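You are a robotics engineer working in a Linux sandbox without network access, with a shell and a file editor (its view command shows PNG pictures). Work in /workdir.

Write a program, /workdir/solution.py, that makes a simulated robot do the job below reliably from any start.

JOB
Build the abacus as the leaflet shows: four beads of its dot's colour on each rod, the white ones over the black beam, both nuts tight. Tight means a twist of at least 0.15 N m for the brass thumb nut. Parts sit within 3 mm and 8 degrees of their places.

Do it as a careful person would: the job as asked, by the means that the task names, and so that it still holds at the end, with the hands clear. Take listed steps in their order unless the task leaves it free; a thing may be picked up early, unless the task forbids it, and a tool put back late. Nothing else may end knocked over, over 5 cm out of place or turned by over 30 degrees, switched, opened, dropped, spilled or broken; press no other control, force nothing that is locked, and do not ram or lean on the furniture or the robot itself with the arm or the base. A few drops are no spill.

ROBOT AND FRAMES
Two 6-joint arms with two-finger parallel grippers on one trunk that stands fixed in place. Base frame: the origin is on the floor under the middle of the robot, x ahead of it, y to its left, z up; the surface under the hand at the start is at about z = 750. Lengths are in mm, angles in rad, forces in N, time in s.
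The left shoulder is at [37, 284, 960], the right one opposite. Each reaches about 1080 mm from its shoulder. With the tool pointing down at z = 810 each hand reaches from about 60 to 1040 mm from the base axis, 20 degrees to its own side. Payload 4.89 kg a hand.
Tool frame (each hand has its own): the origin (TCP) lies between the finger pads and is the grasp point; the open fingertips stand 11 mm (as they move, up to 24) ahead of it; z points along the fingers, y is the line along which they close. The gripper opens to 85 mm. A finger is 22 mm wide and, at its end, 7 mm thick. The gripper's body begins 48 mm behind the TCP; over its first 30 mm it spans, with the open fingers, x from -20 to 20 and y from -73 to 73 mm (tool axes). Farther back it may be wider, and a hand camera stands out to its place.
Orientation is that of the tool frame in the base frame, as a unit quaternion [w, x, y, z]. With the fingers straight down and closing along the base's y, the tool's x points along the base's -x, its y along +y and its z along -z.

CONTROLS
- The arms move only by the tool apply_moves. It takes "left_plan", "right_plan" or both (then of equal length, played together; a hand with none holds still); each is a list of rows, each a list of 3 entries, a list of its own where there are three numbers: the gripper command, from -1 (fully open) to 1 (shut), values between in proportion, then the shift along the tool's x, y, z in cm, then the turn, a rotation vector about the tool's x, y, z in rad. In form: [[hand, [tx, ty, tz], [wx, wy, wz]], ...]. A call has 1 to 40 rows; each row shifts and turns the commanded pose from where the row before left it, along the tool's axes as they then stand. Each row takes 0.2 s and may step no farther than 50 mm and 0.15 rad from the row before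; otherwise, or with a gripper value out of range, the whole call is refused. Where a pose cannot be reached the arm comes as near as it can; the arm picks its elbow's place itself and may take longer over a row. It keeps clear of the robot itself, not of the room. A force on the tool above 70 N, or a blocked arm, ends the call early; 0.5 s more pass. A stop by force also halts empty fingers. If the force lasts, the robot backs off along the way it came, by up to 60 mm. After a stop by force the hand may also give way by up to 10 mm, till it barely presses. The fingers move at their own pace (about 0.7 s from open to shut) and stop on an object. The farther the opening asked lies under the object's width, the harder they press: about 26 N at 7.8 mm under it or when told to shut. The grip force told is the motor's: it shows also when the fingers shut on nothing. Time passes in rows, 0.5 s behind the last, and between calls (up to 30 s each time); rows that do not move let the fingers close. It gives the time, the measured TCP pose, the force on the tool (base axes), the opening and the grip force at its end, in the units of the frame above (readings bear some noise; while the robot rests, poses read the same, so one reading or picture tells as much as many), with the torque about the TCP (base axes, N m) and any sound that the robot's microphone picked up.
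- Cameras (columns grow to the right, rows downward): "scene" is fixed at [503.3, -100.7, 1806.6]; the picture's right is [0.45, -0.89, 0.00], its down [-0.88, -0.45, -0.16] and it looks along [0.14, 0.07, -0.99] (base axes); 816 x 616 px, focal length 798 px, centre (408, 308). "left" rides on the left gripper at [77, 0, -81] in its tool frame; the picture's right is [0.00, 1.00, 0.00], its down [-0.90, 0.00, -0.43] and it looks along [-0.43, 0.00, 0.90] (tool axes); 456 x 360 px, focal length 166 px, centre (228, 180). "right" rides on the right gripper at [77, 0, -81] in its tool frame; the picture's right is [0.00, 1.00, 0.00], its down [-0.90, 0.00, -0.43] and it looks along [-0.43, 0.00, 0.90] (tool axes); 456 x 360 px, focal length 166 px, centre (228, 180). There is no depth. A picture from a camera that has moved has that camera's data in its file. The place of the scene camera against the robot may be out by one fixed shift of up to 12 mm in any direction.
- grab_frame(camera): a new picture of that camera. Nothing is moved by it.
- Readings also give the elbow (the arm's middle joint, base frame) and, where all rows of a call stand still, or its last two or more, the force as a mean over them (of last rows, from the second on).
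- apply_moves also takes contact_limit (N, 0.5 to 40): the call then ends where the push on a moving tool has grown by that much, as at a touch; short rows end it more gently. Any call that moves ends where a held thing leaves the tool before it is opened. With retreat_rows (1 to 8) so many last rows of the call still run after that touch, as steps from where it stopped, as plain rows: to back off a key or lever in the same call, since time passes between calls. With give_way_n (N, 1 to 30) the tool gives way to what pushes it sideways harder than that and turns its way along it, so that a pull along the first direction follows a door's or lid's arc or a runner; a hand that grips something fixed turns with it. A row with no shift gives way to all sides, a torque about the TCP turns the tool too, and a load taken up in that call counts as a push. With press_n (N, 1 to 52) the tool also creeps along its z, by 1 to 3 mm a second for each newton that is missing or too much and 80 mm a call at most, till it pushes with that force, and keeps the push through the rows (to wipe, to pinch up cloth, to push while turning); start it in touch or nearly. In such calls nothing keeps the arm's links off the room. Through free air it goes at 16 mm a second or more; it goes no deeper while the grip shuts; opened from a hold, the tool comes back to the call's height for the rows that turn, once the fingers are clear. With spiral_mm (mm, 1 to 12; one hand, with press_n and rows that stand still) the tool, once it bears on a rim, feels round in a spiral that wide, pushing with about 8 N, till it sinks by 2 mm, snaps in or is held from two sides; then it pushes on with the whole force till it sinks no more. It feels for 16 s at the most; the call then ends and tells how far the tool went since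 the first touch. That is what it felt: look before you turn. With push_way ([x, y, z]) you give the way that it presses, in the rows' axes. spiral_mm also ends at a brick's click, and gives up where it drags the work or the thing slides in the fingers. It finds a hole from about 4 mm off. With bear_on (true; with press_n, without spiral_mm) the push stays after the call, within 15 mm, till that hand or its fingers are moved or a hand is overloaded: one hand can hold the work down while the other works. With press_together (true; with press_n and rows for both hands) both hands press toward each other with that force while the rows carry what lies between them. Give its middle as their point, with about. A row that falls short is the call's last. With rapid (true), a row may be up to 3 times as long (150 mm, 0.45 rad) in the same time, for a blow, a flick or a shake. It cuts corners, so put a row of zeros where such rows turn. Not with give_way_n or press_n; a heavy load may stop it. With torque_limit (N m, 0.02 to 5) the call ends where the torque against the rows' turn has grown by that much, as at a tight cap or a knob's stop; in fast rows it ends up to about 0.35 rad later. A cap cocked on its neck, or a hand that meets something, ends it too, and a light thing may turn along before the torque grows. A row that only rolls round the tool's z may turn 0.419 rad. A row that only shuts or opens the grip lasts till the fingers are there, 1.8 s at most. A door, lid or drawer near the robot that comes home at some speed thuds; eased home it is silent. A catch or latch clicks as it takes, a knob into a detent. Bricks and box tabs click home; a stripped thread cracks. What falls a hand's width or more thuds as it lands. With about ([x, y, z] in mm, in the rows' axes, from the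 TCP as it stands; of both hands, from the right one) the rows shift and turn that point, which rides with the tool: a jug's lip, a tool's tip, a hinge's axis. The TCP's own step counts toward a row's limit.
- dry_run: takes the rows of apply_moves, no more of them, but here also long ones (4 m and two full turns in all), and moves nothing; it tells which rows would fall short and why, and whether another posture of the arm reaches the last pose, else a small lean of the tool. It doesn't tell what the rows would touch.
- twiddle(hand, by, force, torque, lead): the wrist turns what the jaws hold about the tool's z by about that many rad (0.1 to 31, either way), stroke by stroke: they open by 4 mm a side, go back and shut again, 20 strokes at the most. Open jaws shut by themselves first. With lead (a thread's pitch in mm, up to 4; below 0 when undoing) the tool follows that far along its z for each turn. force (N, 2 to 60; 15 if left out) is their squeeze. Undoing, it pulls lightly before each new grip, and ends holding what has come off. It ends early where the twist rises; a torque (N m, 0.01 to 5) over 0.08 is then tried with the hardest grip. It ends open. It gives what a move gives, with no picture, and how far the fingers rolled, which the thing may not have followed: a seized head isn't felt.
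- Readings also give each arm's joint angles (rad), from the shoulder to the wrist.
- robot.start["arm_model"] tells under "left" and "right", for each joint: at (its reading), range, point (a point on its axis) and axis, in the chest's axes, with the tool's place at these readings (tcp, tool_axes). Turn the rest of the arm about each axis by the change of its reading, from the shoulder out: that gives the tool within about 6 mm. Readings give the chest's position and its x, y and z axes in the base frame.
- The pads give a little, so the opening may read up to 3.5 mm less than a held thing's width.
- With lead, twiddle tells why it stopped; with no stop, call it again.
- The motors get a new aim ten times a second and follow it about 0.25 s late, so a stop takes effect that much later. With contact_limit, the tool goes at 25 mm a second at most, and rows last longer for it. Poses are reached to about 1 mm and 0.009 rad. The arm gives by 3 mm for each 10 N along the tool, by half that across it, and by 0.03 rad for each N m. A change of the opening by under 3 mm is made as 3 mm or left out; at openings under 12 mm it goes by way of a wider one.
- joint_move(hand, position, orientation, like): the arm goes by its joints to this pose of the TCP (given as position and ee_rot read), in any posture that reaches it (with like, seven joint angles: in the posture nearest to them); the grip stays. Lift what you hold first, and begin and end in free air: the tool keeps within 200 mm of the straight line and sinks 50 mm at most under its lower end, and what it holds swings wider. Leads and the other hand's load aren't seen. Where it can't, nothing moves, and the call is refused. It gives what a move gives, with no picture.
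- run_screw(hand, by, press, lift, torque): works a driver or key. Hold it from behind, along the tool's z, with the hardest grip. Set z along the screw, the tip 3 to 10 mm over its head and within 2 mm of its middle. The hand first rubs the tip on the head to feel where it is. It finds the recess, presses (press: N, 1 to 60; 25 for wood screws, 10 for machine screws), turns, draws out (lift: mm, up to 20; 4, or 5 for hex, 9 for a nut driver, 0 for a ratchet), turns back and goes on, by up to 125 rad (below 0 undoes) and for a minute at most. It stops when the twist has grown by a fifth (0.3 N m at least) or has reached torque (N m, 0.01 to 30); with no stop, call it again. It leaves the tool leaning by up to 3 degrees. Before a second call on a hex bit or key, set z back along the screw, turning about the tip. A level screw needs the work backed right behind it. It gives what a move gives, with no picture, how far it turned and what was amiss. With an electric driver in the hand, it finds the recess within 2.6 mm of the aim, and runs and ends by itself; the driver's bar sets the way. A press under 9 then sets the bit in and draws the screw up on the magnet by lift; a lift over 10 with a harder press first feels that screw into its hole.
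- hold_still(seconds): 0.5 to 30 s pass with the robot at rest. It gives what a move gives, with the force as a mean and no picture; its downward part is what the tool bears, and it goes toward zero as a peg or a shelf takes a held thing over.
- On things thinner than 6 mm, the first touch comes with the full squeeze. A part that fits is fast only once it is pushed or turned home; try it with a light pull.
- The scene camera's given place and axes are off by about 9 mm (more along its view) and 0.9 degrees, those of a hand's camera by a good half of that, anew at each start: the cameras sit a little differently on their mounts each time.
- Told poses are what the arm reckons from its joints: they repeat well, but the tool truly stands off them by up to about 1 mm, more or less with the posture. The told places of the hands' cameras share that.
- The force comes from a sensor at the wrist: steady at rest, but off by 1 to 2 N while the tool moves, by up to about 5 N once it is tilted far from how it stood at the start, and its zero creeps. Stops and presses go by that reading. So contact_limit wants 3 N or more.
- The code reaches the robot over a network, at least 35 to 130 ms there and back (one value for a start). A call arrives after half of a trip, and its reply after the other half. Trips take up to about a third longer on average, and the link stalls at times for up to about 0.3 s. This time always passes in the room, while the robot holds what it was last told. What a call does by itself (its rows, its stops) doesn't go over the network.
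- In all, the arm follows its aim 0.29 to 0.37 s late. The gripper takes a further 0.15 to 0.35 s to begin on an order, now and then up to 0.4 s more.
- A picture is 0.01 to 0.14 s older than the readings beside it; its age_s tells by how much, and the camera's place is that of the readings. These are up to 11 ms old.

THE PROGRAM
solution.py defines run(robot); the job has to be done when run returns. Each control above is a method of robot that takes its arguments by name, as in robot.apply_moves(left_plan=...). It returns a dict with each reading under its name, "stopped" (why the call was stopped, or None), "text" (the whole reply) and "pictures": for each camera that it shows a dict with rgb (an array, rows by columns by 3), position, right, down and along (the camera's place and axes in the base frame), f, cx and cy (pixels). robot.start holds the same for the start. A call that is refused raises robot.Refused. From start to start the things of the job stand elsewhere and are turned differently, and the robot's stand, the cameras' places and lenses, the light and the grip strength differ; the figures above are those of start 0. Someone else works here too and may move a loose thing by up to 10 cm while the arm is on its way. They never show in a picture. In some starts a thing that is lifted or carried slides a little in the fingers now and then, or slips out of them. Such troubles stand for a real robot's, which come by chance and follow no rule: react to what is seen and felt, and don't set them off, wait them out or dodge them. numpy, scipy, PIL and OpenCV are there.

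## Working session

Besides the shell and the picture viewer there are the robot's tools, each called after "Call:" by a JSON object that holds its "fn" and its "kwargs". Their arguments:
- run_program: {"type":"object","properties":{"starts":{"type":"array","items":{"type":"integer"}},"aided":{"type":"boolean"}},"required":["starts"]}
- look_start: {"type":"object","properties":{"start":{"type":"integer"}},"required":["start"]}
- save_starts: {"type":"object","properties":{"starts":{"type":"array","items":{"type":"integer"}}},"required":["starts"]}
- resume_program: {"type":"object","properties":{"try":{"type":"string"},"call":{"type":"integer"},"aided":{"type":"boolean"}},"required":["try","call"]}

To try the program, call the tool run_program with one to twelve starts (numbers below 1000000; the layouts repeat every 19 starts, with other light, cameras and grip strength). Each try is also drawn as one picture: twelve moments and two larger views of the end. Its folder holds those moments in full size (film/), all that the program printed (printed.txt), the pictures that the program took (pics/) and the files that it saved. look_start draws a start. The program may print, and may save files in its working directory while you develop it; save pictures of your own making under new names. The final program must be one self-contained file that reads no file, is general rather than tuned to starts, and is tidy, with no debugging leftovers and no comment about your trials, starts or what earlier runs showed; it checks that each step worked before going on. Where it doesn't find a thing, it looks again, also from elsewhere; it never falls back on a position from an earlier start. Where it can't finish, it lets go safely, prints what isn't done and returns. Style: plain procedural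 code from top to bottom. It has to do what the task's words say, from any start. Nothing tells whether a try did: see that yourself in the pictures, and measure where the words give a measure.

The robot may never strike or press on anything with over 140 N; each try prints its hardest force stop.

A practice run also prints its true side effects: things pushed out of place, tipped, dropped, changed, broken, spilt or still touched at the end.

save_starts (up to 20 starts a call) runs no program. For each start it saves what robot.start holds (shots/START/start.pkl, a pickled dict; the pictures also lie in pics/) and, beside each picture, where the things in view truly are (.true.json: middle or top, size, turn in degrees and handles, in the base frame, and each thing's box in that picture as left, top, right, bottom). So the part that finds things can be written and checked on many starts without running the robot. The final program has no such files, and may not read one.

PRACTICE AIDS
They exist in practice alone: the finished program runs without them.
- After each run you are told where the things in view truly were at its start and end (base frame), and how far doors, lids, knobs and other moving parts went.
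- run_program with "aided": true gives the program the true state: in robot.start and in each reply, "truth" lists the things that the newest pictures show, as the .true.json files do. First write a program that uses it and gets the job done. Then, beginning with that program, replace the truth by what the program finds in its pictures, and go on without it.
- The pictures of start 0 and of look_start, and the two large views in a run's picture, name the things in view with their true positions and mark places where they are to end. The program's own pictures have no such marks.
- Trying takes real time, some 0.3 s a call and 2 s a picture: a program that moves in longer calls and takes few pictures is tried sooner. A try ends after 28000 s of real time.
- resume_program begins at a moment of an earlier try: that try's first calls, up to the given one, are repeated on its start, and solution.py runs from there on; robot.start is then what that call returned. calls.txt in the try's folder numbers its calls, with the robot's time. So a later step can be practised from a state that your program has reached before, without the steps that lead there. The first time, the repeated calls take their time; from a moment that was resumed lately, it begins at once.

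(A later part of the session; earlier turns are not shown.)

```bash
cd /workdir && cat src/30_outline* src/40_motion*
```

```text
# ---------------------------------------------------------------- measuring by outlines

def piece(points, face=0, above=-999.0, behind=False, dark=False, weight=1.0):
    """A convex piece of a shape. With face it is a flat mark seen from that side of z only;
    with behind it counts only where it stands out from the shape's first piece."""
    return {"points": points, "face": face, "above": above, "behind": behind, "dark": dark, "weight": weight}


def bead_shape():
    pieces = [piece(lathe(BEAD_PROFILE))]
    for face in (1, -1):
        pieces.append(piece(circle(3.4, 8 * face), face, dark=True, weight=2.0))
        pieces.append(piece(circle(8.5, 8 * face), face, weight=0.5))
    return pieces


def nut_shape():
    return [piece(lathe(NUT_HEAD)), piece(circle(*NUT_HEAD[-1]), 1), piece(lathe(NUT_COLLAR), behind=True),
            piece(circle(*NUT_COLLAR[0]), -1, weight=0.5), piece(circle(3.0, NUT_COLLAR[0][1]), -1, dark=True)]


def bar_shape(post_hole):
    pieces = [piece(corners(-np.array(BAR), BAR))]
    holes = [(y, 2.75) for y in RODS] + [(y, post_hole) for y in POSTS]
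    for face, (y, r) in itertools.product((1, -1), holes):
        pieces.append(piece(circle(r, BAR[2] * face, 0, y), face, weight=2.0))
    return pieces


def stand_shape():
    pieces = [piece(corners((-PLATE[0], -PLATE[1], -PLATE[2]), (PLATE[0], PLATE[1], -0.5)))]
    for y in RODS:
        pieces.append(piece(circle(DOT_R, 0, DOT_X, y), 1, weight=2.0))
        pieces.append(piece(lathe(((2, 0), (2, ROD_TOP - 2), (1, ROD_TOP)), 0, y), above=30, weight=0.5))
    for y in POSTS:
        for r, low, high in ((8, 0, SHOULDER), (5.5, SHOULDER, POST_TOP), (3, POST_TOP, STUD_TOP)):
            pieces.append(piece(lathe(((r, low), (r, high)), 0, y), above=low + 6))
    return pieces


SHAPES = {"bead": bead_shape(), "beam": bar_shape(6.0), "top bar": bar_shape(3.5), "stand": stand_shape(),
          "nut": nut_shape(), "board": [piece(corners(*BOARD))]}


def outline(view, pose, shape):
    """Points of the shape's outline that are in sight, with normals, weights and darkness."""
    eye, border = apply(invert(pose), view["pose"][0]), None
    found = [(np.zeros((0, 3)), np.zeros((0, 2)), np.zeros(0), np.zeros(0, bool))]
    for part in shape:
        points = part["points"]
        depth = (apply(pose, points) - view["pose"][0]) @ view["pose"][1][:, 2]
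        if depth.min() < 15 or (part["face"] and part["face"] * unit(eye - points.mean(0))[2] < 0.25):
            continue
        pixels = project(view, apply(pose, points))
        a = cv2.convexHull(pixels.astype(np.float32), returnPoints=False)[:, 0]
        b = np.roll(a, -1)
        sides = pixels[b] - pixels[a]
        lengths = np.linalg.norm(sides, axis=1) + 1e-9
        ends = np.cumsum(lengths)
        count = int(np.clip(ends[-1] / 1.5, 12, 400))
        along = (np.arange(count) + 0.5) * ends[-1] / count
        k = np.searchsorted(ends, along)
        t = 1 - (ends[k] - along) / lengths[k]
        t = t / depth[b[k]] / ((1 - t) / depth[a[k]] + t / depth[b[k]])
        local = points[a[k]] + (points[b[k]] - points[a[k]]) * t[:, None]
        normals = np.stack([sides[k, 1], -sides[k, 0]], 1) / lengths[k, None]
        keep = (local[:, 2] > part["above"]) & seen(view, apply(pose, local))
        if part is shape[0]:
            border = (pixels[a[k]], normals)
        elif part["behind"] and border:
            keep &= np.sum((project(view, apply(pose, local))[:, None] - border[0]) * border[1], 2).max(1) > 0.7
        found.append((local[keep], normals[keep], np.full(keep.sum(), part["weight"]),
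                      np.full(keep.sum(), part["dark"])))
    return [np.concatenate(column) for column in zip(*found)]


def edges(view, pixels, normals, dark, reach):
    """How far along each normal the nearest clear edge lies, and how clear it is (0 to 1)."""
    taps = np.arange(-reach - 1.25, reach + 1.3, 0.25)
    lines = pixels[:, None] + normals[:, None] * taps[None, :, None]
    offsets, rows = taps[3:-3], np.arange(len(pixels))

    def slope(image):
        values = sample(image, lines, cv2.INTER_CUBIC)
        change = values[:, 6:] - values[:, :-6]
        return np.linalg.norm(change, axis=2) * (~dark[:, None] | (change.sum(2) > 0))

    strength, fine = slope(view["rgb"]), slope(view["light"])
    k = np.argmax(strength * np.exp(-0.5 * (offsets / reach) ** 2), 1)
    clear = np.clip((strength[rows, k] - 6) / 25, 0, 1)
    for _ in range(3):
        k = np.clip(k, 1, len(offsets) - 2)
        k = k - 1 + np.argmax([fine[rows, k - 1], fine[rows, k], fine[rows, k + 1]], 0)
    clear *= (k > 0) & (k < len(offsets) - 1)
    k = np.clip(k, 1, len(offsets) - 2)
    a, b, c = fine[rows, k - 1], fine[rows, k], fine[rows, k + 1]
    return offsets[k] + 0.25 * np.clip(0.5 * (a - c) / np.minimum(a - 2 * b + c, -1e-6), -1, 1), clear


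def fit(arrange, spread, shape, reaches=(3, 2, 1.5, 1)):
    """Fits a shape to pictures. arrange(x) gives pairs of a view and the shape's pose in it;
    x is zero within about spread. Gives x and the share of the outline that met an edge."""
    spread = np.asarray(spread, float)
    x = np.zeros(len(spread))
    for reach in reaches:
        matches, weights, clears = [], [], []
        for index, (view, pose) in enumerate(arrange(x)):
            local, normals, weight, dark = outline(view, pose, shape)
            if len(local):
                pixels = project(view, apply(pose, local))
                offsets, clear = edges(view, pixels, normals, dark, reach)
                matches.append((index, local, normals, pixels + normals * offsets[:, None]))
                weights.append(weight)
                clears.append(clear)
        if sum(map(len, weights)) < 20:
            return x, 0.0
        weight, clear = np.concatenate(weights), np.concatenate(clears)

        def misses(values):
            pairs = arrange(values)
            return np.concatenate([np.sum((project(pairs[i][0], apply(pairs[i][1], local)) - goal) * normals, 1)
                                   for i, local, normals, goal in matches])

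        miss = misses(x)
        slopes = np.stack([(misses(x + 1e-3 * step) - miss) * 1e3 for step in np.diag(spread)], 1)
        step = np.zeros(len(x))
        for scale in np.geomspace(reach, 0.3 * reach, 6):
            trust = weight * clear / (1 + ((miss + slopes @ step) / scale) ** 2)
            step = -np.linalg.solve(slopes.T @ (slopes * trust[:, None]) + np.eye(len(x)),
                                    slopes.T @ (trust * miss) + x / spread)
        x = x + step * spread
    share = np.average(clear * np.exp(-0.5 * ((miss + slopes @ step) / 0.5) ** 2), weights=weight)
    return x, share


def nudged(pose, x):
    return pose[0] + x[:3], turn(x[3:6]) @ pose[1]


def fit_pose(views, pose, shape, spread, reaches=(3, 2, 1.5, 1)):
    """The pose that fits best near the given one; spread is for its shifts and turns."""
    x, share = fit(lambda x: [(view, nudged(pose, x)) for view in views], spread, shape, reaches)
    return nudged(pose, x), share


# ---------------------------------------------------------------- the arms and the room

def tool(hand):
    w, x, y, z = state["now"][hand + "_ee_rot"]
    place = np.array(state["now"][hand + "_position"], float) + state["offsets"][hand]
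    return place, Rotation.from_quat([x, y, z, w]).as_matrix()


def gap(hand):
    return state["now"][hand + "_finger_gap"]


def side(hand):
    return 1 if hand == "left" else -1


def other(hand):
    return "right" if hand == "left" else "left"


def posture(hand, pose):
    """The arm at a pose: how far it is stretched, its last joint's angle and its wrist's place."""
    p, R = pose
    root = state["roots"][hand]
    wrist = p - 242 * R[:, 2] - root
    bearing = heading(wrist) + side(hand) * np.arcsin(min(134 / np.hypot(*wrist[:2]), 1))
    across = spin(bearing)[:, 1]
    out = unit(np.cross(R[:, 2], across))
    inner = wrist - 100 * out
    stretch = np.linalg.norm(inner - (inner @ across) * across)
    if abs(R[:, 2] @ across) > 0.85:
        stretch = np.inf
    return stretch, np.arctan2(out @ R[:, 1], -out @ R[:, 0]), root + inner, across


def reaches(hand, pose, spare=0.0):
    stretch, roll = posture(hand, pose)[:2]
    return 260 < stretch < 810 - spare and abs(roll) < 2.85


def finger_tip(opening):
    """How far the fingertips stand ahead of the TCP."""
    return np.interp(opening, (0, 26, 40, 55, 70, 85), (24.0, 23.7, 23.0, 20.8, 17.0, 11.5))


def hand_boxes(opening):
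    """The gripper as boxes (low, high) in the tool frame; the fingers' ends come first."""
    half, tip = opening / 2, finger_tip(opening)
    fingers = [((-11, half, tip - 8), (11, half + 7.5, tip)), ((-11, half, tip - 40), (11, half + 14, tip - 8)),
               ((-20, min(half, 14), -60), (20, half + 34, tip - 40))]
    boxes = []
    for low, high in fingers:
        boxes += [(low, high), ((low[0], -high[1], low[2]), (high[0], -low[1], high[2]))]
    return boxes + [((-22, -70, -103), (22, 70, -48)), ((-40, -40, -290), (40, 40, -85)),
                    ((-58, -22, -126), (-35, 22, -85)), ((40, -15, -125), (100, 15, -80))]


def box_points(low, high, step):
    axes = [np.linspace(a, b, int(np.ceil((b - a) / step)) + 1) for a, b in zip(low, high)]
    points = np.stack(np.meshgrid(*axes), -1).reshape(-1, 3)
    return points[np.any((points == low) | (points == high), 1)]


@functools.lru_cache(None)
def hand_points(opening):
    return np.vstack([box_points(low, high, 8 if k < 4 else 20) for k, (low, high) in enumerate(hand_boxes(opening))])


def arm_points(hand, pose, opening):
    """Points on the gripper and under the wrist, in the base frame."""
    _, _, inner, across = posture(hand, pose)
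    housing = inner + np.outer(np.arange(-60, 181, 40) * side(hand), across)
    ball = 62 * np.array([[0, 0, -1], [0.7, 0, -0.7], [1, 0, 0], [-0.7, 0, -0.7]]) @ spin(heading(across) - np.pi / 2).T
    return np.vstack([apply(pose, hand_points(round(opening))), (housing[:, None] + ball).reshape(-1, 3)])


def distance_to(points, box):
    pose, low, high = box
    local = (points - pose[0]) @ pose[1]
    out = np.maximum(np.array(low) - local, local - np.array(high))
    return np.linalg.norm(np.maximum(out, 0), axis=-1) + np.minimum(out.max(-1), 0)


def clearance(points, boxes):
    """The least distance from the points to any box; below 0 inside one."""
    middle = points.mean(0)
    size = np.linalg.norm(points - middle, axis=1).max()
    least = np.inf
    for box in boxes:
        if distance_to(middle, box) - size < least:
            least = min(least, distance_to(points, box).min())
    return least


def lean_and_yaw(hand, pose):
    """An orientation as the lean of the fingers and a yaw that stays within the wrist's range."""
    lean = swing(-UP, pose[1][:, 2])
    yaw = heading((lean.T @ pose[1] @ DOWN)[:, 0])
    middle = heading(posture(hand, pose)[3]) - np.pi / 2
    return np.append(turn_vector(lean)[:2], middle + wrap(yaw - middle))


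def oriented(lean_x, lean_y, yaw):
    return turn([lean_x, lean_y, 0]) @ spin(yaw) @ DOWN


def between(hand, a, b, step):
    """Poses from a to b (without a), at most step and 0.12 rad apart."""
    first, last = lean_and_yaw(hand, a), lean_and_yaw(hand, b)
    count = int(np.ceil(max(np.linalg.norm(b[0] - a[0]) / step, np.linalg.norm(last - first) / 0.12, 1)))
    return [(a[0] + (b[0] - a[0]) * t, oriented(*(first + (last - first) * t)))
            for t in np.arange(1, count + 1) / count]


# ---------------------------------------------------------------- moving

def play(hand, steps, **options):
    """Runs rows (shift in mm, turn) of one hand; tells whether they ran to their end."""
    command = 1 - 2 * state["opening"][hand] / 85
    rows = [[command, [float(v) / 10 for v in shift], [float(v) for v in rotation]] for shift, rotation in steps]
    for first in range(0, len(rows), 40):
        state["now"] = state["robot"].apply_moves(**{hand + "_plan": rows[first:first + 40]}, **options)
        if state["now"]["stopped"]:
            return False
    return True


def follow(hand, poses, **options):
    steps, last = [], tool(hand)
    for pose in poses:
        shift, rotation = chain(invert(last), pose)
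        steps.append((shift, turn_vector(rotation)))
        last = pose
    return play(hand, steps, **options)


def glide(hand, goal, step=30.0, **options):
    return follow(hand, between(hand, tool(hand), goal, step), **options)


def shift_to(hand, place, step=30.0, **options):
    """A straight shift in whole mm along the tool's axes, which the arm makes exactly."""
    shift = np.round(apply(invert(tool(hand)), place))
    count = int(np.ceil(np.linalg.norm(shift) / step))
    return count == 0 or play(hand, [(shift / count, np.zeros(3))] * count, **options)


def settle(hand, goal):
    """Brings the tool to a pose close by, as exactly as the arm's smallest steps allow."""
    for _ in range(2):
        rotation = np.round(turn_vector(tool(hand)[1].T @ goal[1]) / TURN_STEP) * TURN_STEP
        if np.linalg.norm(rotation) > 0.1:
            glide(hand, goal)
        elif rotation.any():
            play(hand, [(np.zeros(3), rotation)])
    shift_to(hand, goal[0])


def set_fingers(hand, opening):
    state["opening"][hand] = opening
    for _ in range(3):
        before = gap(hand)
        play(hand, [(np.zeros(3), np.zeros(3))])
        if abs(gap(hand) - opening) < 2 or (opening == 0 and abs(gap(hand) - before) < 0.5):
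            return


def travel(hand, goal):
    """Takes the hand, and what it holds, to a pose by the lowest way that keeps well clear."""
    start, boxes, held = tool(hand), obstacles(hand), state["held"][hand]
    load = np.zeros((0, 3)) if held is None else apply(held["grip"], box_points(*EXTENTS[held["kind"]], 12))

    def room(pose):
        points = np.vstack([arm_points(hand, pose, gap(hand)), apply(pose, load)])
        return clearance(points, boxes) if reaches(hand, pose, -4) else -99.0

    def raised(pose, z, back):
        inward = unit((state["roots"][hand] - pose[0]) * (1, 1, 0))
        return shifted(pose, UP * max(z - pose[0][2], 0) + back * inward)

    ends = [(start[0], room(start) - 2), (goal[0], room(goal) - 2)]
    best = (-np.inf, None)
    for back, z in [(0, 0)] + list(itertools.product((0, 70, 140), (860, 910, 960, 1000, 1050))):
        stops = [start, raised(start, z, back), raised(goal, z, back), goal]
        legs = [(a, b) for a, b in zip(stops, stops[1:]) if a is stops[1] or np.linalg.norm(a[0] - b[0]) > 1]
        worst = np.inf
        for pose in itertools.chain(*(between(hand, a, b, 20) for a, b in legs)):
            wanted = min([25.0] + [free + 0.15 * np.linalg.norm(pose[0] - place) for place, free in ends])
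            worst = min(worst, room(pose) - wanted)
            if worst <= best[0]:
                break
        if worst > best[0]:
            best = (worst, legs)
        if worst >= 0:
            break
    if best[0] < -15:
        raise GiveUp("no free way for the %s hand" % hand)
    poses = list(itertools.chain(*(between(hand, a, b, 40 if held is None else 25) for a, b in best[1])))
    return follow(hand, poses) and np.linalg.norm(tool(hand)[0] - goal[0]) < 5


def rest_pose(hand):
    return np.array([300.0, 430.0 * side(hand), 1050.0]), DOWN


def parked(hand):
    return np.linalg.norm(tool(hand)[0] - rest_pose(hand)[0]) < 10


def park(hand):
    if not parked(hand):
        travel(hand, rest_pose(hand))


def look(camera):
    """A new picture, with the gripper marked as hiding what lies behind it."""
    picture = state["robot"].grab_frame(camera=camera)["pictures"][camera]
    view = make_view(picture, state["offsets"][camera], state["mounts"][camera])
    if camera in HANDS:
        view["tool"] = tool(camera)
        view["screens"] = [(view["tool"], np.array(low) - 1, np.array(high) + 1)
                           for low, high in hand_boxes(gap(camera))[:7]]
    return view
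```

```bash
cd /workdir && cat src/50_survey* src/55_measure*
```

```text
# ---------------------------------------------------------------- the room

def place_on_stand(y, z):
    return chain(state["stand"], (np.array([0.0, y, z]), np.eye(3)))


def fitted_boxes():
    return [(place_on_stand(y, z), *EXTENTS[kind]) for kind, y, z in state["fitted"]]


def stand_boxes():
    """The stand, its plate first, and all that is fitted to it."""
    if state["stand"] is None:
        return []
    boxes = [((-PLATE[0], -PLATE[1], -PLATE[2]), (PLATE[0], PLATE[1], 0))]
    boxes += [((-2, y - 2, 0), (2, y + 2, ROD_TOP)) for y in RODS]
    for y, (r, top) in itertools.product(POSTS, ((8, SHOULDER), (5.5, POST_TOP), (3, STUD_TOP))):
        boxes.append(((-r, y - r, 0), (r, y + r, top)))
    return [(state["stand"], low, high) for low, high in boxes] + fitted_boxes()


def thing_box(thing):
    return (thing["pose"], *EXTENTS[thing["kind"]])


def obstacles(hand, but=None):
    """Boxes round all that a hand has to keep clear of."""
    boxes = [((np.zeros(3), np.eye(3)), (0, -2000, 0), (2000, 2000, TABLE_Z))] + stand_boxes()
    if state["board"] is not None:
        boxes += [(state["board"], low, high) for low, high in (BOARD,) + RESTS]
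        leaflet = chain(state["board"], (np.array([BOARD[1][0] + 20, 0, 0]), turn([0, 0.25, 0])))
        boxes.append((leaflet, (0, -300, -20), (100, 300, 330)))
    boxes += [thing_box(thing) for thing in state["things"] if thing is not but]
    return boxes + [(tool(other(hand)), low, high) for low, high in hand_boxes(gap(other(hand)))]


def edge_distance(place):
    """How far inside the board's edge a place lies."""
    return np.min(np.array(BOARD[1][:2]) - np.abs(apply(invert(state["board"]), place)[:2]))


def floor_at(place):
    return BOARD_Z if edge_distance(place) > 0 else TABLE_Z


def leaning(yaw, lean):
    """The tool turned by yaw and leaning about its closing line; a lean over 0 lowers the camera."""
    return spin(yaw) @ DOWN @ turn([0, -lean, 0])


def view_from(hand, target, distance, yaw=0.0, lean=0.0, in_open=False):
    """Takes the hand's camera to a view of the target, near the wanted yaw and lean, and looks."""
    boxes, screens = obstacles(hand), stand_boxes() if in_open else []
    turns = itertools.product(np.radians(np.arange(-135, 136, 15)), np.radians(np.arange(0, 51, 10)))
    for a, b in sorted(turns, key=lambda t: np.hypot(t[0] - yaw, 2 * (t[1] - lean))):
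        R = leaning(a, b)
        eye = target - distance * R @ unit(np.array([-0.15, 0, 1]))
        pose = (eye - R @ CAMERA, R)
        if not reaches(hand, pose, 5) or screened(eye, target + circle(12, 0), screens).mean() > 0.3:
            continue
        if clearance(arm_points(hand, pose, gap(hand)), boxes) > 25:
            return look(hand) if travel(hand, pose) else None
    return None


# ---------------------------------------------------------------- the stand and the cameras

def among_parts(view):
    """The view with the fitted parts and the held things marked as hiding what is behind them."""
    held = [(chain(tool(hand), state["held"][hand]["grip"]), *EXTENTS[state["held"][hand]["kind"]])
            for hand in HANDS if state["held"][hand]]
    return dict(view, screens=view["screens"] + fitted_boxes() + held)


def sight_stand(view, low, high):
    """The stand as one picture shows it, whatever the camera's errors are; or None."""
    best, result = 0.35, None
    for guess, colours in spot_stand(view, low, high):
        screens = [(chain(guess, (np.array([0, y, z]), np.eye(3))), *EXTENTS[kind]) for kind, y, z in state["fitted"]]
        pose, share = fit_pose([dict(view, screens=view["screens"] + screens)], guess, SHAPES["stand"],
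                               (8, 8, 8, 0.03, 0.03, 0.05), (4, 3, 3, 2, 1.5, 1))
        if share > best and state["colours"] in (None, colours):
            best, result = share, (pose, colours)
    return result


def upright(pose):
    return np.append(pose[0][:2], BOARD_Z + PLATE[2]), spin(heading(pose[1][:, 0]))


def track_stand(views):
    """Measures the stand again, also where it has been moved; tells whether it was seen."""
    for attempt in range(3):
        if attempt == 2:
            found = sight_stand(views[-1], state["stand"][0][:2] - 220, state["stand"][0][:2] + 220)
            if found is None:
                return False
            state["stand"] = upright(found[0])
        pose, share = fit_pose([among_parts(view) for view in views], upright(state["stand"]), SHAPES["stand"],
                               (8, 8, 0.3, 1e-4, 1e-4, 0.1), ((3, 2, 1.5, 1), (8, 6, 4, 3, 2, 1.5, 1))[attempt % 2])
        if share > 0.45:
            state["stand"] = pose
            return True
    return False


def calibrate(hand):
    """Finds how the hand's camera sits, from pictures of the stand from several sides."""
    views, poses = [], []
    for yaw, lean, distance in ((0, 10, 310), (50, 10, 270), (35, 40, 220), (0, 50, 210), (-35, 40, 220),
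                                (-50, 10, 270), (-90, 0, 280), (-20, 30, 250), (20, 30, 250), (90, 0, 280)):
        view = view_from(hand, state["stand"][0], distance, np.radians(yaw), np.radians(lean))
        found = view and sight_stand(view, state["stand"][0][:2] - 190, state["stand"][0][:2] + 190)
        if not found:
            continue
        if poses and np.linalg.norm(found[0][0] - poses[-1][0]) > 25:
            views, poses = [], []
        views.append(view)
        poses.append(found[0])
        state["stand"] = upright(found[0])
        if len(views) == 7:
            break
    if len(views) < 4:
        return []

    def arrange(x):
        return [(remount(view, x), (state["stand"][0] + x[6:9], spin(x[9]) @ state["stand"][1])) for view in views]

    marks = corners((-30, -90, 0), (30, 90, 60))
    spread = np.array([5, 5, 10, 0.012, 0.012, 0.012, 10, 10, 2, 0.05])
    rough = least_squares(lambda x: np.concatenate(
        [(project(moved, apply(stand, marks)) - project(view, apply(pose, marks))).ravel()
         for (moved, stand), view, pose in zip(arrange(x), views, poses)] + [x / spread]),
        np.zeros(10), loss="soft_l1", x_scale=spread).x
    x, share = fit(lambda x: arrange(rough + x), spread, SHAPES["stand"], (2, 1.5, 1, 1))
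    if share < 0.45:
        return []
    pairs = arrange(rough + x)
    state["mounts"][hand] = (rough + x)[:6]
    state["offsets"][hand] += UP * (BOARD_Z + PLATE[2] - pairs[0][1][0][2])
    state["stand"] = upright(pairs[0][1])
    return [view for view, _ in pairs]


def board_behind(stand):
    """Where the board is to be sought: the stand is set out at the middle of its far half."""
    return chain(stand, (np.array([-60.0, 0, -PLATE[2]]), np.eye(3)))


def calibrate_scene(view):
    """Corrects the scene camera by the stand and the board, which the hands have measured."""
    found = sight_stand(view, state["stand"][0][:2] - 120, state["stand"][0][:2] + 120)
    if found is None:
        return
    start = np.append((state["stand"][0] - found[0][0]) @ view["pose"][1], np.zeros(3))
    shape = SHAPES["stand"] + [piece(apply(chain(invert(state["stand"]), state["board"]), corners(*BOARD)))]
    pivot = apply(invert(view["pose"]), state["stand"][0])

    def mount(x):
        return start + np.append(x[:3] + pivot - turn(x[3:]) @ pivot, x[3:])

    x, share = fit(lambda x: [(remount(view, mount(x)), state["stand"])], (3, 3, 12, 0.01, 0.01, 0.015),
                   shape, (5, 4, 3, 2, 1.5, 1))
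    state["mounts"]["scene"] = mount(x) if share > 0.3 else start


def find_stand():
    """The stand from the scene picture, else from the hands' pictures of the table."""
    for hand in HANDS:
        park(hand)
    found = sight_stand(look("scene"), (400, -500), (1150, 500))
    for hand, x, y in itertools.product(HANDS, (600, 800), (250, 0)):
        if found is None:
            park(other(hand))
            target = np.array([x, y * side(hand), BOARD_Z])
            view = view_from(hand, target, 380)
            found = view and sight_stand(view, target[:2] - 300, target[:2] + 300)
    if not found:
        raise GiveUp("the stand is nowhere to be seen")
    state["stand"], state["colours"] = upright(found[0]), found[1]


def get_bearings():
    """Finds the stand and the board, and how all three cameras sit."""
    find_stand()
    state["board"] = board_behind(state["stand"])
    first, views = state["board"], []
    for hand in HANDS:
        for attempt in range(3):
            taken = calibrate(hand)
            if taken:
                break
            find_stand()
        else:
            raise GiveUp("the %s hand's camera does not make out the stand" % hand)
        views += [dict(view, screens=view["screens"] + stand_boxes()) for view in taken]
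        park(hand)
    state["board"] = max((fit_pose(views, guess, SHAPES["board"], (30, 30, 0.05, 1e-4, 1e-4, 0.05), (8, 6, 4, 3, 2, 1))
                          for guess in (board_behind(state["stand"]), first)), key=lambda result: result[1])[0]
    calibrate_scene(look("scene"))


# ---------------------------------------------------------------- the loose things

def at_height(view, place, z):
    """The point at height z on the camera's ray through a place."""
    eye = view["pose"][0]
    return eye + (place - eye) * (z - eye[2]) / (place[2] - eye[2])


def colour_at(view, place):
    red, yellow, _ = np.median(tones_at(view, place + np.vstack([circle(5, 5), circle(8, 3)])), 0)
    if red + yellow < -0.55:
        return "blue"
    if red > 0.55 and red > yellow:
        return "red"
    if yellow > 0.55:
        return "yellow"
    return "white" if max(abs(red), abs(yellow)) < 0.35 else None


def hole_depth(view, pose, z):
    """How much darker than its rim a face is about its middle; 0 where it is turned away."""
    if unit(apply(invert(pose), view["pose"][0]))[2] * np.sign(z) < 0.35:
        return 0.0
    middle = np.vstack([circle(r, z) for r in (0.5, 1.5, 2.5, 3.5)])
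    return np.median(tones_at(view, apply(pose, circle(6.5, z)))[:, 2]) - tones_at(view, apply(pose, middle))[:, 2].min()


def measure_round(views, kind, place, quickly=False):
    """The pose of a bead or nut that the last view shows about there, and how well it fits."""
    shape, (low, high) = SHAPES[kind], EXTENTS[kind]
    rests = [(-low[2], np.eye(3))] + [(high[2], DOWN)] * (kind == "nut")
    results = []
    for floor, (lift, R) in itertools.product((BOARD_Z, TABLE_Z), rests):
        start = at_height(views[-1], place, floor + lift)
        if floor == BOARD_Z and edge_distance(start) > -12 or floor == TABLE_Z and edge_distance(start) < 0:
            pose, share = fit_pose(views, (start, R), shape, (4, 4, 0.3, 0.01, 0.01, 1e-4), (4, 3, 2, 1.5, 1))
            results.append((share + 0.06 * R[2, 2], pose))
    if not results or not quickly and (max(share for share, _ in results) < 0.66 or abs(edge_distance(place)) < 22):
        tries = []
        for tilt, count in ((0.35, 6), (0.75, 8), (1.15, 10), (np.pi / 2, 12)):
            for way in np.arange(count) * 2 * np.pi / count:
                start = (at_height(views[-1], place, floor_at(place) + 12), spin(way) @ turn([0, tilt, 0]))
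                tries.append(fit_pose(views, start, shape, (4, 4, 3, 0.15, 0.15, 0.15), (3, 2, 1.5))[::-1])
        for _, start in sorted(tries, key=lambda result: -result[0])[:5]:
            results.append(fit_pose(views, start, shape, (3, 3, 2, 0.2, 0.2, 0.2), (2, 1.5, 1, 1))[::-1])
    share, (p, R) = max(results, key=lambda result: result[0])
    axis = -R[:, 2] if kind == "bead" and R[2, 2] < 0 else R[:, 2]
    return (p, swing(UP, axis)), share


def identify(views, place, quickly=False):
    """The bead or nut about there: its kind, colour and pose, and how sure that is."""
    view, colour = views[-1], colour_at(views[-1], place)
    options = []
    for kind in ("bead", "nut") if colour == "yellow" else ("bead",):
        pose, share = measure_round(views, kind, place, quickly)
        hole = np.clip(max(hole_depth(view, pose, z) for z in ((8, -8) if kind == "bead" else (5.5,))) - 0.3, 0, 0.5)
        options.append({"kind": kind, "colour": colour if kind == "bead" else None, "pose": pose,
                        "sure": share + (0.2 * hole - 0.06 if kind == "bead" else -0.4 * hole)})
    return max(options, key=lambda thing: thing["sure"])


def measure_bar(views, kind, pose, alongs=(0,)):
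    """The bar that lies about there, as a thing."""
    shape, tries = SHAPES[kind], []
    for along, roll in itertools.product(alongs, (0, -0.4, 0.4)):
        start = chain(pose, (np.array([0, along, 0]), turn([0, roll, 0])))
        tries.append(fit_pose(views, start, shape, (6, 6, 5, 0.1, 0.1, 0.1), (6, 4, 3, 2))[::-1])
    results = [fit_pose(views, start, shape, (4, 4, 4, 0.2, 0.2, 0.2), (3, 2, 1.5, 1))
               for _, start in sorted(tries, key=lambda result: -result[0])[:3]]
    pose, share = max(results, key=lambda result: result[1] - (result[0][1][2, 2] < 0.75))
    return {"kind": kind, "colour": None, "pose": pose, "sure": share - 0.3 * (pose[1][2, 2] < 0.75)}


def loose_things(view, low, high):
    """What a picture shows lying between two corners."""
    view, found = dict(view, screens=view["screens"] + stand_boxes()[1:]), []
    for kind in BARS:
        if all(fitted[0] != kind for fitted in state["fitted"]):
            bars = [(score, measure_bar([view], kind, pose, range(-27, 28, 9)))
                    for score, pose in spot_bars(view, low, high, kind)]
            bars = [dict(bar, sure=bar["sure"] + score) for score, bar in bars if bar["sure"] > 0.45]
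            found += sorted(bars, key=lambda bar: -bar["sure"])[:1]
    taken = stand_boxes()[:1] + [thing_box(bar) for bar in found if bar["sure"] > 0.8]
    for score, place in spot_round(view, low, high):
        if clearance(place[None], taken) > 3 and not screened(view["pose"][0], place[None], taken[:1])[0]:
            thing = identify([view], place, quickly=True)
            thing["sure"] += 0.5 * min(score, 0.6) * (thing["colour"] != "white") + 0.15 * (thing["colour"] == "white")
            if thing["sure"] > 0.5 and (thing["colour"] or thing["kind"] == "nut"):
                thing["sure"] += min(edge_distance(place) + 70, 0) / 200
                found.append(thing)
    return found


def survey():
    """Lists the loose things anew from the scene picture, with both hands out of the way."""
    for hand in HANDS:
        park(hand)
    view = look("scene")
    if not track_stand([view]):
        find_stand()
    middle = state["board"][0][:2]
    state["things"] = loose_things(view, middle - (250, 520), middle + (200, 520))


def search(wanted):
    """Goes over the table with the hands' cameras till a wanted thing shows up."""
    for x, y in ((-90, 130), (-90, 380), (110, 380), (110, 130), (110, -130), (110, -380), (-90, -380), (-90, -130)):
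        target = apply(state["board"], (x, y, 0))
        hand = "left" if y > 0 else "right"
        park(other(hand))
        view = view_from(hand, target, 300, 0.6 * np.sign(y) * (x > 0))
        for thing in loose_things(view, target[:2] - 170, target[:2] + 170) if view else []:
            if wanted(thing):
                forget(thing["pose"][0], 12)
                state["things"].append(thing)
        if any(map(wanted, state["things"])):
            return


def forget(place, reach):
    state["things"] = [thing for thing in state["things"] if np.linalg.norm(thing["pose"][0] - place) > reach]


def remeasure(thing, views):
    """Measures a listed thing in pictures from close by; tells whether it is there."""
    views = [dict(view, screens=view["screens"] + stand_boxes()[1:]) for view in views]
    place = thing["pose"][0]
    if thing["kind"] in BARS:
        found = measure_bar(views, thing["kind"], thing["pose"], range(-45, 46, 9) if len(views) == 1 else (0,))
    else:
        found = identify(views, place)
        if found["sure"] < 0.6:
            spots = spot_round(views[-1], place[:2] - 45, place[:2] + 45)
            others = [identify(views, spot) for _, spot in spots if np.linalg.norm((spot - place)[:2]) < 18]
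            found = max([found] + others, key=lambda option: option["sure"])
    if found["sure"] < (0.45 if thing["kind"] in BARS else 0.36):
        return False
    thing.update(found, sure=thing["sure"])
    return True
```

```bash
cd /workdir && cat src/60_handle* src/70_build*
```

```text
# ---------------------------------------------------------------- taking and laying down

def holding(lean, x, z):
    """The pose in the tool frame of a thing that is held with this lean, at x and z."""
    return np.array([x, 0.0, z]), turn([0, lean, 0]) @ DOWN @ spin(np.pi / 2)


def lean_of(grip):
    return np.arctan2(-grip[1][0, 2], -grip[1][2, 2])


def yaws_of(kind):
    return (0, np.pi) if kind in BARS else np.arange(24) * np.pi / 12


def effort(hand, pose):
    """A cost for a turned, leaning or stretched arm."""
    return (0.25 * abs(lean_and_yaw(hand, pose)[2]) + angle_between(pose[1][:, 2], -UP)
            + max(posture(hand, pose)[0] - 780, 0) / 60)


def room_for(hand, pose, opening, boxes):
    """How much room the fingers' ends have at a pose, and how much all the rest."""
    points = arm_points(hand, pose, opening)
    ends = apply(invert(pose), points)[:, 2] > finger_tip(opening) - 30
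    return clearance(points[ends], boxes), clearance(points[~ends], boxes)


def tool_poses(hand, grip, target, yaws, rise):
    """The tool poses in reach that have the held thing at the target, the easiest first."""
    poses = [chain((target[0], target[1] @ spin(yaw)), invert(grip)) for yaw in yaws]
    poses = [pose for pose in poses if reaches(hand, pose) and reaches(hand, shifted(pose, UP * rise))]
    return sorted(poses, key=lambda pose: effort(hand, pose))


def over_place(hand, part, grip):
    """The tool pose in which the held part is just clear over its rod or studs; or None."""
    kind, y, _ = part
    if kind == "nut" and (side(hand) * state["stand"][1][1, 1] * y < 0 or abs(lean_of(grip)) > 0.06):
        return None
    boxes = obstacles(hand)
    for pose in tool_poses(hand, grip, place_on_stand(y, HOVER[kind]), yaws_of(kind), 15):
        if min(room_for(hand, shifted(pose, UP * (RELEASE[kind] - HOVER[kind])), OPEN, boxes)) > (
                2.5 if kind == "bead" else -3):
            return pose
    return None


def plan_grasp(hand, thing, part, shunned):
    """The best way to take a thing: (cost, tool pose, grip, whether it can go straight to its place)."""
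    kind, boxes = thing["kind"], obstacles(hand, thing)
    leans = (0, 10, -10, 20, -20) if kind in BARS else (0, 8, -8, 16, -16, 25, -25, 35, -35, 45, -45)
    if thing["pose"][1][2, 2] < -0.5:
        leans = (135, -135)
    options = []
    for lean in np.radians(leans):
        direct = part is not None and over_place(hand, part, holding(lean, 0, 18)) is not None
        for pose in tool_poses(hand, holding(lean, 0, 18), thing["pose"], yaws_of(kind), RISE):
            if pose[1][2, 2] < -0.62 and all(np.linalg.norm(turn_vector(pose[1].T @ R)) > 0.45 for R in shunned):
                cost = effort(hand, pose) + 0.5 * abs(lean) + 2 * abs(pose[1][2, 1]) + 4 * (not direct)
                options.append((cost, pose, lean, direct))
    best = (np.inf, None, None, False)
    for cost, pose, lean, direct in sorted(options, key=lambda option: option[0]):
        if cost >= best[0]:
            break
        low_side = 0 if kind == "nut" and direct else -6 * np.sign(pose[1][2, 0])
        for x, depth in ((0, 6), (0, 5), (low_side, 5), (low_side, 4), (0, 4), (low_side, 3), (0, 3), (0, 2), (0, 1)):
            grip = holding(lean, x, finger_tip(26) - depth + (1.5 if kind in BARS else 0))
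            grasp = (thing["pose"][0] - pose[1] @ grip[0], pose[1])
            ends, rest = room_for(hand, grasp, OPEN, boxes)
            if rest < 4:
                break
            if ends > 2.2:
                beside = min(room_for(hand, shifted(grasp, UP * 6), OPEN, boxes))
                total = cost + 0.02 * (6 - depth) ** 3 + 0.25 * max(7 - beside, 0) + 0.08 * max(14 - rest, 0)
                best = min(best, (total, grasp, grip, direct), key=lambda option: option[0])
                break
    return best


def feel_down(hand, place, step=3.0, limit=4.0):
    """Moves slowly to a place and stops at a touch; gives how far short it stopped."""
    shift_to(hand, place, step, contact_limit=limit)
    return np.linalg.norm(tool(hand)[0] - place)


def rise(hand, by, step=15.0):
    return shift_to(hand, tool(hand)[0] + UP * by, step)


def holds(hand):
    """Whether the fingers still have a thing between them; if not, the hand counts as empty."""
    if state["held"][hand] and not 17 < gap(hand) < 29:
        state["held"][hand] = None
    return state["held"][hand] is not None


def let_go(hand):
    set_fingers(hand, OPEN)
    state["held"][hand] = None


def take(thing, part):
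    """Picks a thing up, after a look from above and one from close by. Gives the hand, or None."""
    wanted, shunned = (thing["kind"], thing["colour"]), thing.setdefault("shunned", [])
    costs = {hand: plan_grasp(hand, thing, part, shunned)[0] - 0.002 * side(hand) * thing["pose"][0][1]
             + 0.5 * parked(hand) for hand in HANDS}
    hand = min(HANDS, key=lambda h: min(costs[h], 50 - 0.001 * side(h) * thing["pose"][0][1]))
    park(other(hand))
    set_fingers(hand, OPEN)
    views = [view_from(hand, thing["pose"][0], 280, in_open=True) or view_from(hand, thing["pose"][0], 330)]
    if views[0] is None:
        return None
    if seen(views[0], apply(state["stand"], circle(40, 0))).mean() > 0.8 and not track_stand(views):
        return None
    for attempt in range(5):
        if not remeasure(thing, views) or (thing["kind"], thing["colour"]) != wanted:
            return None
        _, grasp, grip, direct = plan_grasp(hand, thing, part, shunned)
        if grasp is None:
            shunned.clear()
            return None
        hover = shifted(grasp, UP * RISE)
        if attempt and (attempt > 2 or np.linalg.norm(tool(hand)[0] - hover[0]) < 8):
            break
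        if not travel(hand, hover):
            return None
        views = views[:1] + [look(hand)]
    travel(hand, hover)
    settle(hand, hover)
    short = feel_down(hand, grasp[0])
    if short > 3:
        shunned.append(grasp[1])
        rise(hand, RISE - short)
        return None
    if state["now"]["stopped"]:
        rise(hand, 1)
    place, axes = chain(invert(tool(hand)), thing["pose"])
    state["held"][hand] = {"kind": thing["kind"], "colour": thing["colour"], "direct": direct,
                           "grip": holding(lean_of((place, axes)), place[0], place[2])}
    set_fingers(hand, 0)
    if not holds(hand):
        let_go(hand)
    rise(hand, RISE, 8)
    if not holds(hand):
        return None
    forget(thing["pose"][0], 0)
    return hand


def measure_grip(hand, view):
    """Measures how the thing lies in the fingers; tells whether it could be made out."""
    held = state["held"][hand]

    def fit_from(grip, slack):
        spread = (slack, 0.4, slack, 0.01, slack / 20, 0.005)
        x, share = fit(lambda x: [(view, chain(view["tool"], nudged(grip, x)))], spread, SHAPES[held["kind"]])
        return share, nudged(grip, x)

    share, grip = fit_from(held["grip"], 0.5)
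    if share < 0.5 or np.linalg.norm(grip[0] - held["grip"][0]) > 1.2:
        starts = [nudged(held["grip"], np.array([x, 0, z, 0, lean, 0]))
                  for x, z, lean in itertools.product((-5, 0, 5), (-3, 0, 4), (-0.2, 0, 0.2))]
        share, grip = max((fit_from(start, 3.0) for start in starts), key=lambda result: result[0])
        share, grip = fit_from(grip, 3.0)
    if share > 0.35:
        held["grip"] = grip
    return share > 0.35


def lay_down(hand, keep_off=()):
    """Lays the held thing flat on a free spot of the board that both hands reach well."""
    held, boxes = state["held"][hand], obstacles(hand)
    kind, lean = held["kind"], lean_of(held["grip"])
    flat = np.eye(3) if abs(lean) < 1.2 else holding(lean, 0, 0)[1].T @ holding(lean - np.sign(lean) * np.pi / 2, 0, 0)[1]
    grip = (held["grip"][0], held["grip"][1] @ flat)
    load = apply(held["grip"], box_points(*EXTENTS[kind], 6))
    spots = apply(state["board"], [(x, y, 0) for x in range(-120, 121, 20) for y in range(-270, 271, 20)])
    others = stand_boxes() + [thing_box(thing) for thing in state["things"]] + list(keep_off)
    room = np.min([distance_to(spots, box) for box in others + [(state["board"], *rest) for rest in RESTS]], 0)
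    far = np.max([np.linalg.norm((spots - state["roots"][h])[:, :2], axis=1) for h in HANDS], 0)
    costs = (3 * np.maximum(60 - room, 0) + np.maximum(far - 860, 0)
             + 0.1 * np.linalg.norm(spots - tool(hand)[0], axis=1))
    for spot in spots[np.argsort(costs)[:120]]:
        for pose in tool_poses(hand, grip, (spot, np.eye(3)), np.arange(12) * np.pi / 6, RISE + 15):
            lowest = np.vstack([apply(pose, load) + UP * 0.5, apply(pose, hand_points(26))])[:, 2].min()
            pose = shifted(pose, UP * (BOARD_Z + 1.5 - lowest))
            above = shifted(pose, UP * 6)
            if min(*room_for(hand, above, OPEN, boxes), clearance(apply(above, load), boxes + list(keep_off))) < 6:
                continue
            if travel(hand, shifted(pose, UP * RISE)):
                feel_down(hand, pose[0])
                let_go(hand)
                state["things"].append({"kind": kind, "colour": held["colour"], "sure": 2.0,
                                        "pose": chain(tool(hand), held["grip"])})
                rise(hand, RISE)
            if not holds(hand):
                return
    raise GiveUp("no room to lay the %s down" % kind)


# ---------------------------------------------------------------- fitting the parts

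def sits(view, part):
    """Whether the picture shows a part at its place on the stand."""
    kind, y, z = part
    screens = [box for box in fitted_boxes() if box[0][0][2] > state["stand"][0][2] + z + 4]
    view, goal = dict(view, screens=view["screens"] + screens), place_on_stand(y, z)
    tilt = 0.03 if kind in BARS else 0.01
    pose, share = fit_pose([view], goal, SHAPES[kind], (0.6, 0.6, 2, tilt, tilt, 0.005), (2, 1.5, 1))
    ends = np.array([[0, -POSTS[1], 0], [0, POSTS[1], 0]]) * (kind in BARS)
    return share > 0.4 and np.abs(apply(pose, ends) - apply(goal, ends)).max() < 2.2


def check(hand, part):
    """Looks at the stand from its front, and if need be from elsewhere, for a part in its place."""
    state["fitted"].append(part)
    for yaw, lean in ((0, 0.6), (0.5, 0.4), (-0.5, 0.4)):
        view = view_from(hand, place_on_stand(part[1] / 2, part[2] / 2 + 20)[0], 230, yaw, lean)
        if view and track_stand([view]) and sits(view, part):
            return True
    state["fitted"].remove(part)
    return False


def aim(hand, part):
    """Brings the held part over its place, measuring it and the stand; tells whether it is there."""
    kind, y, _ = part
    for attempt in range(4):
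        pose = over_place(hand, part, state["held"][hand]["grip"])
        if pose is None:
            return False
        before, views = place_on_stand(y, 0)[0], []
        for x in (-45, 45) if kind in BARS else (0,):
            goal = shifted(pose, state["stand"][1] @ (x, 0, 6 + 10 * attempt))
            if reaches(hand, goal) and travel(hand, goal):
                views.append(look(hand))
            if not holds(hand):
                return False
        if not views or not measure_grip(hand, views[-1]):
            continue
        if not track_stand(views):
            view = view_from(hand, before, 300, 0.5 * (-1) ** attempt, 0.3)
            if not holds(hand) or not (view and track_stand([view])):
                return False
            continue
        grip = state["held"][hand]["grip"]
        if np.linalg.norm(place_on_stand(y, 0)[0] - before) < 10 and abs(lean_of(grip) - lean_of(
                chain(invert(pose), place_on_stand(y, 0)))) < 0.15:
            return True
    return False


def line_up(hand, part, off):
    """Sets the held part exactly over its place, or off it by so much along the stand's x and y."""
    kind, y, _ = part
    grip = state["held"][hand]["grip"]
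    target = shifted(place_on_stand(y, HOVER[kind]), state["stand"][1] @ (*off, 0))
    now = chain(tool(hand), grip)[1]
    if kind in BARS:
        R = target[1] @ spin(np.pi * (now[:, 1] @ target[1][:, 1] < 0)) @ grip[1].T
    else:
        axis = tool(hand)[1] @ (0, 0, -1) if kind == "nut" else now[:, 2]
        R = swing(axis, UP) @ tool(hand)[1]
    glide(hand, (target[0] - R @ grip[0] + UP * 3, R), 15)
    settle(hand, (target[0] - R @ grip[0], R))
    shift_to(hand, target[0] - tool(hand)[1] @ grip[0])


def thread(hand, part):
    """Lowers the held bead or bar onto its rod or posts and lets it slide home."""
    kind = part[0]
    for off in ((0, 0), (0, 0), (1.3, 0), (-1.3, 0), (0, 1.2), (0, -1.2)):
        if not aim(hand, part):
            return False
        line_up(hand, part, off)
        start = tool(hand)[0]
        if feel_down(hand, start - UP * 12, 1.5, 3.0) < 1.5:
            feel_down(hand, start - UP * (HOVER[kind] - RELEASE[kind]), 2.0 if kind in BARS else 3.0)
        if not holds(hand):
            return True
        if start[2] - tool(hand)[0][2] > ENGAGED[kind]:
            if state["now"]["stopped"]:
                rise(hand, 1)
            let_go(hand)
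            shift_to(hand, start + UP * 15, 15)
            return True
        shift_to(hand, start, 5)
    return False


def post_grasp(hand, y):
    """The best pose in which a hand holds a post from the front, low down; or None."""
    boxes, best = obstacles(hand), (np.inf, None)
    for z, lean, yaw in itertools.product((30, 40, 50), np.radians((45, 55)), np.radians(np.arange(-60, 61, 15))):
        R = leaning(yaw, lean)
        pose = (place_on_stand(y, z)[0] - 14 * R[:, 2], R)
        back = shifted(pose, 45 * unit(R[:, 0] * (1, 1, 0)) + UP * 10)
        if reaches(hand, pose, 10) and reaches(hand, back):
            room = min(clearance(arm_points(hand, p, POST_OPEN), boxes) for p in [back] + between(hand, back, pose, 16))
            cost = 0.3 * abs(yaw) - min(room, 5) + max(posture(hand, pose)[0] - 780, 0) / 30
            if room > 1.5 and cost < best[0]:
                best = (cost, (back, pose))
    return best[1]


def hold_post(hand, y):
    """Grips a post; gives the pose to draw back to afterwards, or None."""
    set_fingers(hand, POST_OPEN)
    for attempt in range(3):
        way = post_grasp(hand, y)
        if way is None or not travel(hand, way[0]):
            return None
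        before = place_on_stand(y, 0)[0]
        if not track_stand([look(hand)]):
            view = view_from(hand, state["stand"][0], 250, 0, 0.6)
            if not (view and track_stand([view])):
                continue
            travel(hand, way[0])
        moved = place_on_stand(y, 0)[0] - before
        if np.linalg.norm(moved) > 5:
            continue
        settle(hand, shifted(way[0], moved))
        if feel_down(hand, way[1][0] + moved, 4.0) < 3:
            set_fingers(hand, 0)
            if 11 < gap(hand) < 19:
                return way[0][0] - way[1][0]
        leave_post(hand, way[0][0] - tool(hand)[0])
    return None


def leave_post(hand, back):
    set_fingers(hand, POST_OPEN)
    shift_to(hand, tool(hand)[0] + back, 10)


def in_reach(stand, spare):
    """Whether the bars and both nuts can be fitted with upright tools to a stand at this pose."""
    def upright_at(hand, y):
        return reaches(hand, (apply(stand, (0, y, STUD_TOP + 45)), DOWN), spare)

    flip = np.sign(stand[1][1, 1])
    return upright_at("left", flip * POSTS[1]) and upright_at("right", flip * POSTS[0]) and upright_at("right", 0)


def bring_stand_near():
    """Slides the stand toward the robot where upright tools do not reach it."""
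    plate = box_points((-PLATE[0], -PLATE[1], -PLATE[2] + 3), (PLATE[0], PLATE[1], 0), 10)
    for attempt in range(12):
        if in_reach(state["stand"], 3):
            return
        best = (np.inf, None, None)
        for shift in itertools.product(range(0, -201, -10), range(-100, 101, 10), (0,)):
            shift = np.array(shift, float)
            if np.linalg.norm(shift) > best[0] or not in_reach(shifted(state["stand"], shift), 12):
                continue
            swept = np.vstack([apply(state["stand"], plate) + shift * t for t in (0.2, 0.4, 0.6, 0.8, 1)])
            blocking = [thing for thing in state["things"] if clearance(swept, [thing_box(thing)]) < 10]
            cost = np.linalg.norm(shift) + sum(300 if thing["kind"] in BARS else 40 for thing in blocking)
            if (cost < best[0] and clearance(swept, [(state["board"], *rest) for rest in RESTS]) > 8
                    and min(map(edge_distance, swept[-len(plate):])) > 5):
                best = (cost, shift, blocking)
        _, shift, blocking = best
        if shift is None:
            break
        lane = [(shifted(state["stand"], shift * t), (-150, -130, -20), (60, 130, 20)) for t in (0, 1)]
        ways = [(hand, y) for hand in HANDS for y in POSTS
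                if side(hand) * state["stand"][1][1, 1] * y > 0 and post_grasp(hand, y)]
        if blocking or not ways:
            hand = take(blocking[0], None) if blocking else None
            if hand:
                lay_down(hand, lane)
            else:
                survey()
            continue
        hand, y = min(ways, key=lambda way: np.linalg.norm(place_on_stand(way[1], 0)[0] - state["roots"][way[0]]))
        park(other(hand))
        back = hold_post(hand, y)
        if back is not None:
            start = tool(hand)[0]
            feel_down(hand, start + shift, 4.0, 8.0)
            state["stand"] = shifted(state["stand"], (tool(hand)[0] - start) * (1, 1, 0))
            leave_post(hand, back)
            view = view_from(hand, state["stand"][0], 250, 0, 0.6)
        if back is None or not (view and track_stand([view])):
            survey()
    raise GiveUp("the stand cannot be brought within reach")


def start_nut(hand, part):
    """Sets the held nut on its stud and turns it till the thread has taken it."""
    for off in ((0, 0), (0, 0), (1, 0), (-1, 0), (0, 1), (0, -1)):
        if not aim(hand, part) or abs(state["held"][hand]["grip"][0][0]) > 1.5:
            return False
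        line_up(hand, part, off)
        start = tool(hand)
        feel_down(hand, start[0] - UP * (HOVER["nut"] - RELEASE["nut"]), 1.0, 3.0)
        strokes = int(np.clip((2.3 - posture(hand, start)[1]) / 0.1, 5, 16))
        play(hand, [(np.zeros(3), (0, 0, 0.1))] * strokes, press_n=5)
        if not holds(hand):
            return False
        if start[0][2] - tool(hand)[0][2] > ENGAGED["nut"]:
            return True
        play(hand, [(np.zeros(3), (0, 0, -0.1))] * strokes)
        shift_to(hand, start[0], 3)
    return False


def tighten(hand):
    """Turns the nut between the fingers till it is tight; tells whether it became so."""
    for _ in range(6):
        state["now"] = state["robot"].twiddle(hand=hand, by=12, force=15, torque=NUT_TORQUE, lead=1)
        if "torque asked" in str(state["now"]["stopped"]):
            return True
    return False


def screw_on(hand, part):
    """Screws the held nut onto its stud while the other hand holds the stand by the other post."""
    if not aim(hand, part) or abs(state["held"][hand]["grip"][0][0]) > 1.5:
        return False
    back = hold_post(other(hand), -part[1])
    if back is None:
        return False
    started = holds(hand) and start_nut(hand, part)
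    if started:
        tight = tighten(hand)
        let_go(hand)
        rise(hand, 35, 8)
    leave_post(other(hand), back)
    park(other(hand))
    return started and tight


def add(part, colour=None):
    """Finds a loose part and fits it to the stand, trying again where something goes wrong."""
    kind = part[0]

    def wanted(thing):
        return (thing["kind"], thing["colour"]) == (kind, colour) and doubt(thing) < 3

    def doubt(thing):
        return sum(np.linalg.norm(thing["pose"][0] - place) < 15 for place in failures)

    failures = []
    for attempt in range(14):
        if not any(map(wanted, state["things"])):
            survey()
        if not any(wanted(thing) and not doubt(thing) for thing in state["things"]) and attempt % 3 != 1:
            search(lambda thing: wanted(thing) and not doubt(thing))
        if not any(map(wanted, state["things"])):
            continue
        thing = max(filter(wanted, state["things"]), key=lambda thing: min(thing["sure"], 0.9) - 0.3 * doubt(thing))
        hand = take(thing, part)
        if hand is None:
            failures.append(thing["pose"][0])
            if not thing["shunned"]:
                survey()
            continue
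        placed = state["held"][hand]["direct"] and (screw_on if kind == "nut" else thread)(hand, part)
        if holds(hand):
            measure_grip(hand, look(hand))
            lay_down(hand)
        elif check(hand, part) and (placed or kind != "nut"):
            return
        else:
            survey()
    raise GiveUp("the %s could not be fitted" % " ".join(filter(None, (colour, kind))))


def build():
    """The leaflet's steps in their order."""
    get_bearings()
    survey()
    for first in (0, 2):
        for y, colour in zip(RODS, state["colours"]):
            for level in (first, first + 1):
                add(("bead", y, 8.0 + 16 * level), colour)
    survey()
    bring_stand_near()
    add(("beam", 0.0, SHOULDER + BAR[2]))
    for y in RODS:
        add(("bead", y, SHOULDER + 2 * BAR[2] + 8), "white")
    add(("top bar", 0.0, POST_TOP + BAR[2]))
    for y in POSTS:
        add(("nut", y, POST_TOP + 2 * BAR[2] + 10))


def run(robot):
    cameras = HANDS + ("scene",)
    state.update(robot=robot, now=robot.start, stand=None, board=None, colours=None, things=[], fitted=[],
                 held=dict.fromkeys(HANDS), opening=dict.fromkeys(HANDS, 85),
                 mounts={camera: np.zeros(6) for camera in cameras},
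                 offsets={camera: np.zeros(3) for camera in cameras},
                 roots={hand: np.add(robot.start["chest position"], robot.start["arm_model"][hand]["point"][0])
                        for hand in HANDS})
    try:
        build()
        print("The abacus is built and both nuts are tight.")
    except (GiveUp, robot.Refused) as why:
        print("Not done: %s. Parts fitted: %d of 19." % (why, len(state["fitted"])))
    for hand in HANDS:
        park(hand)
```

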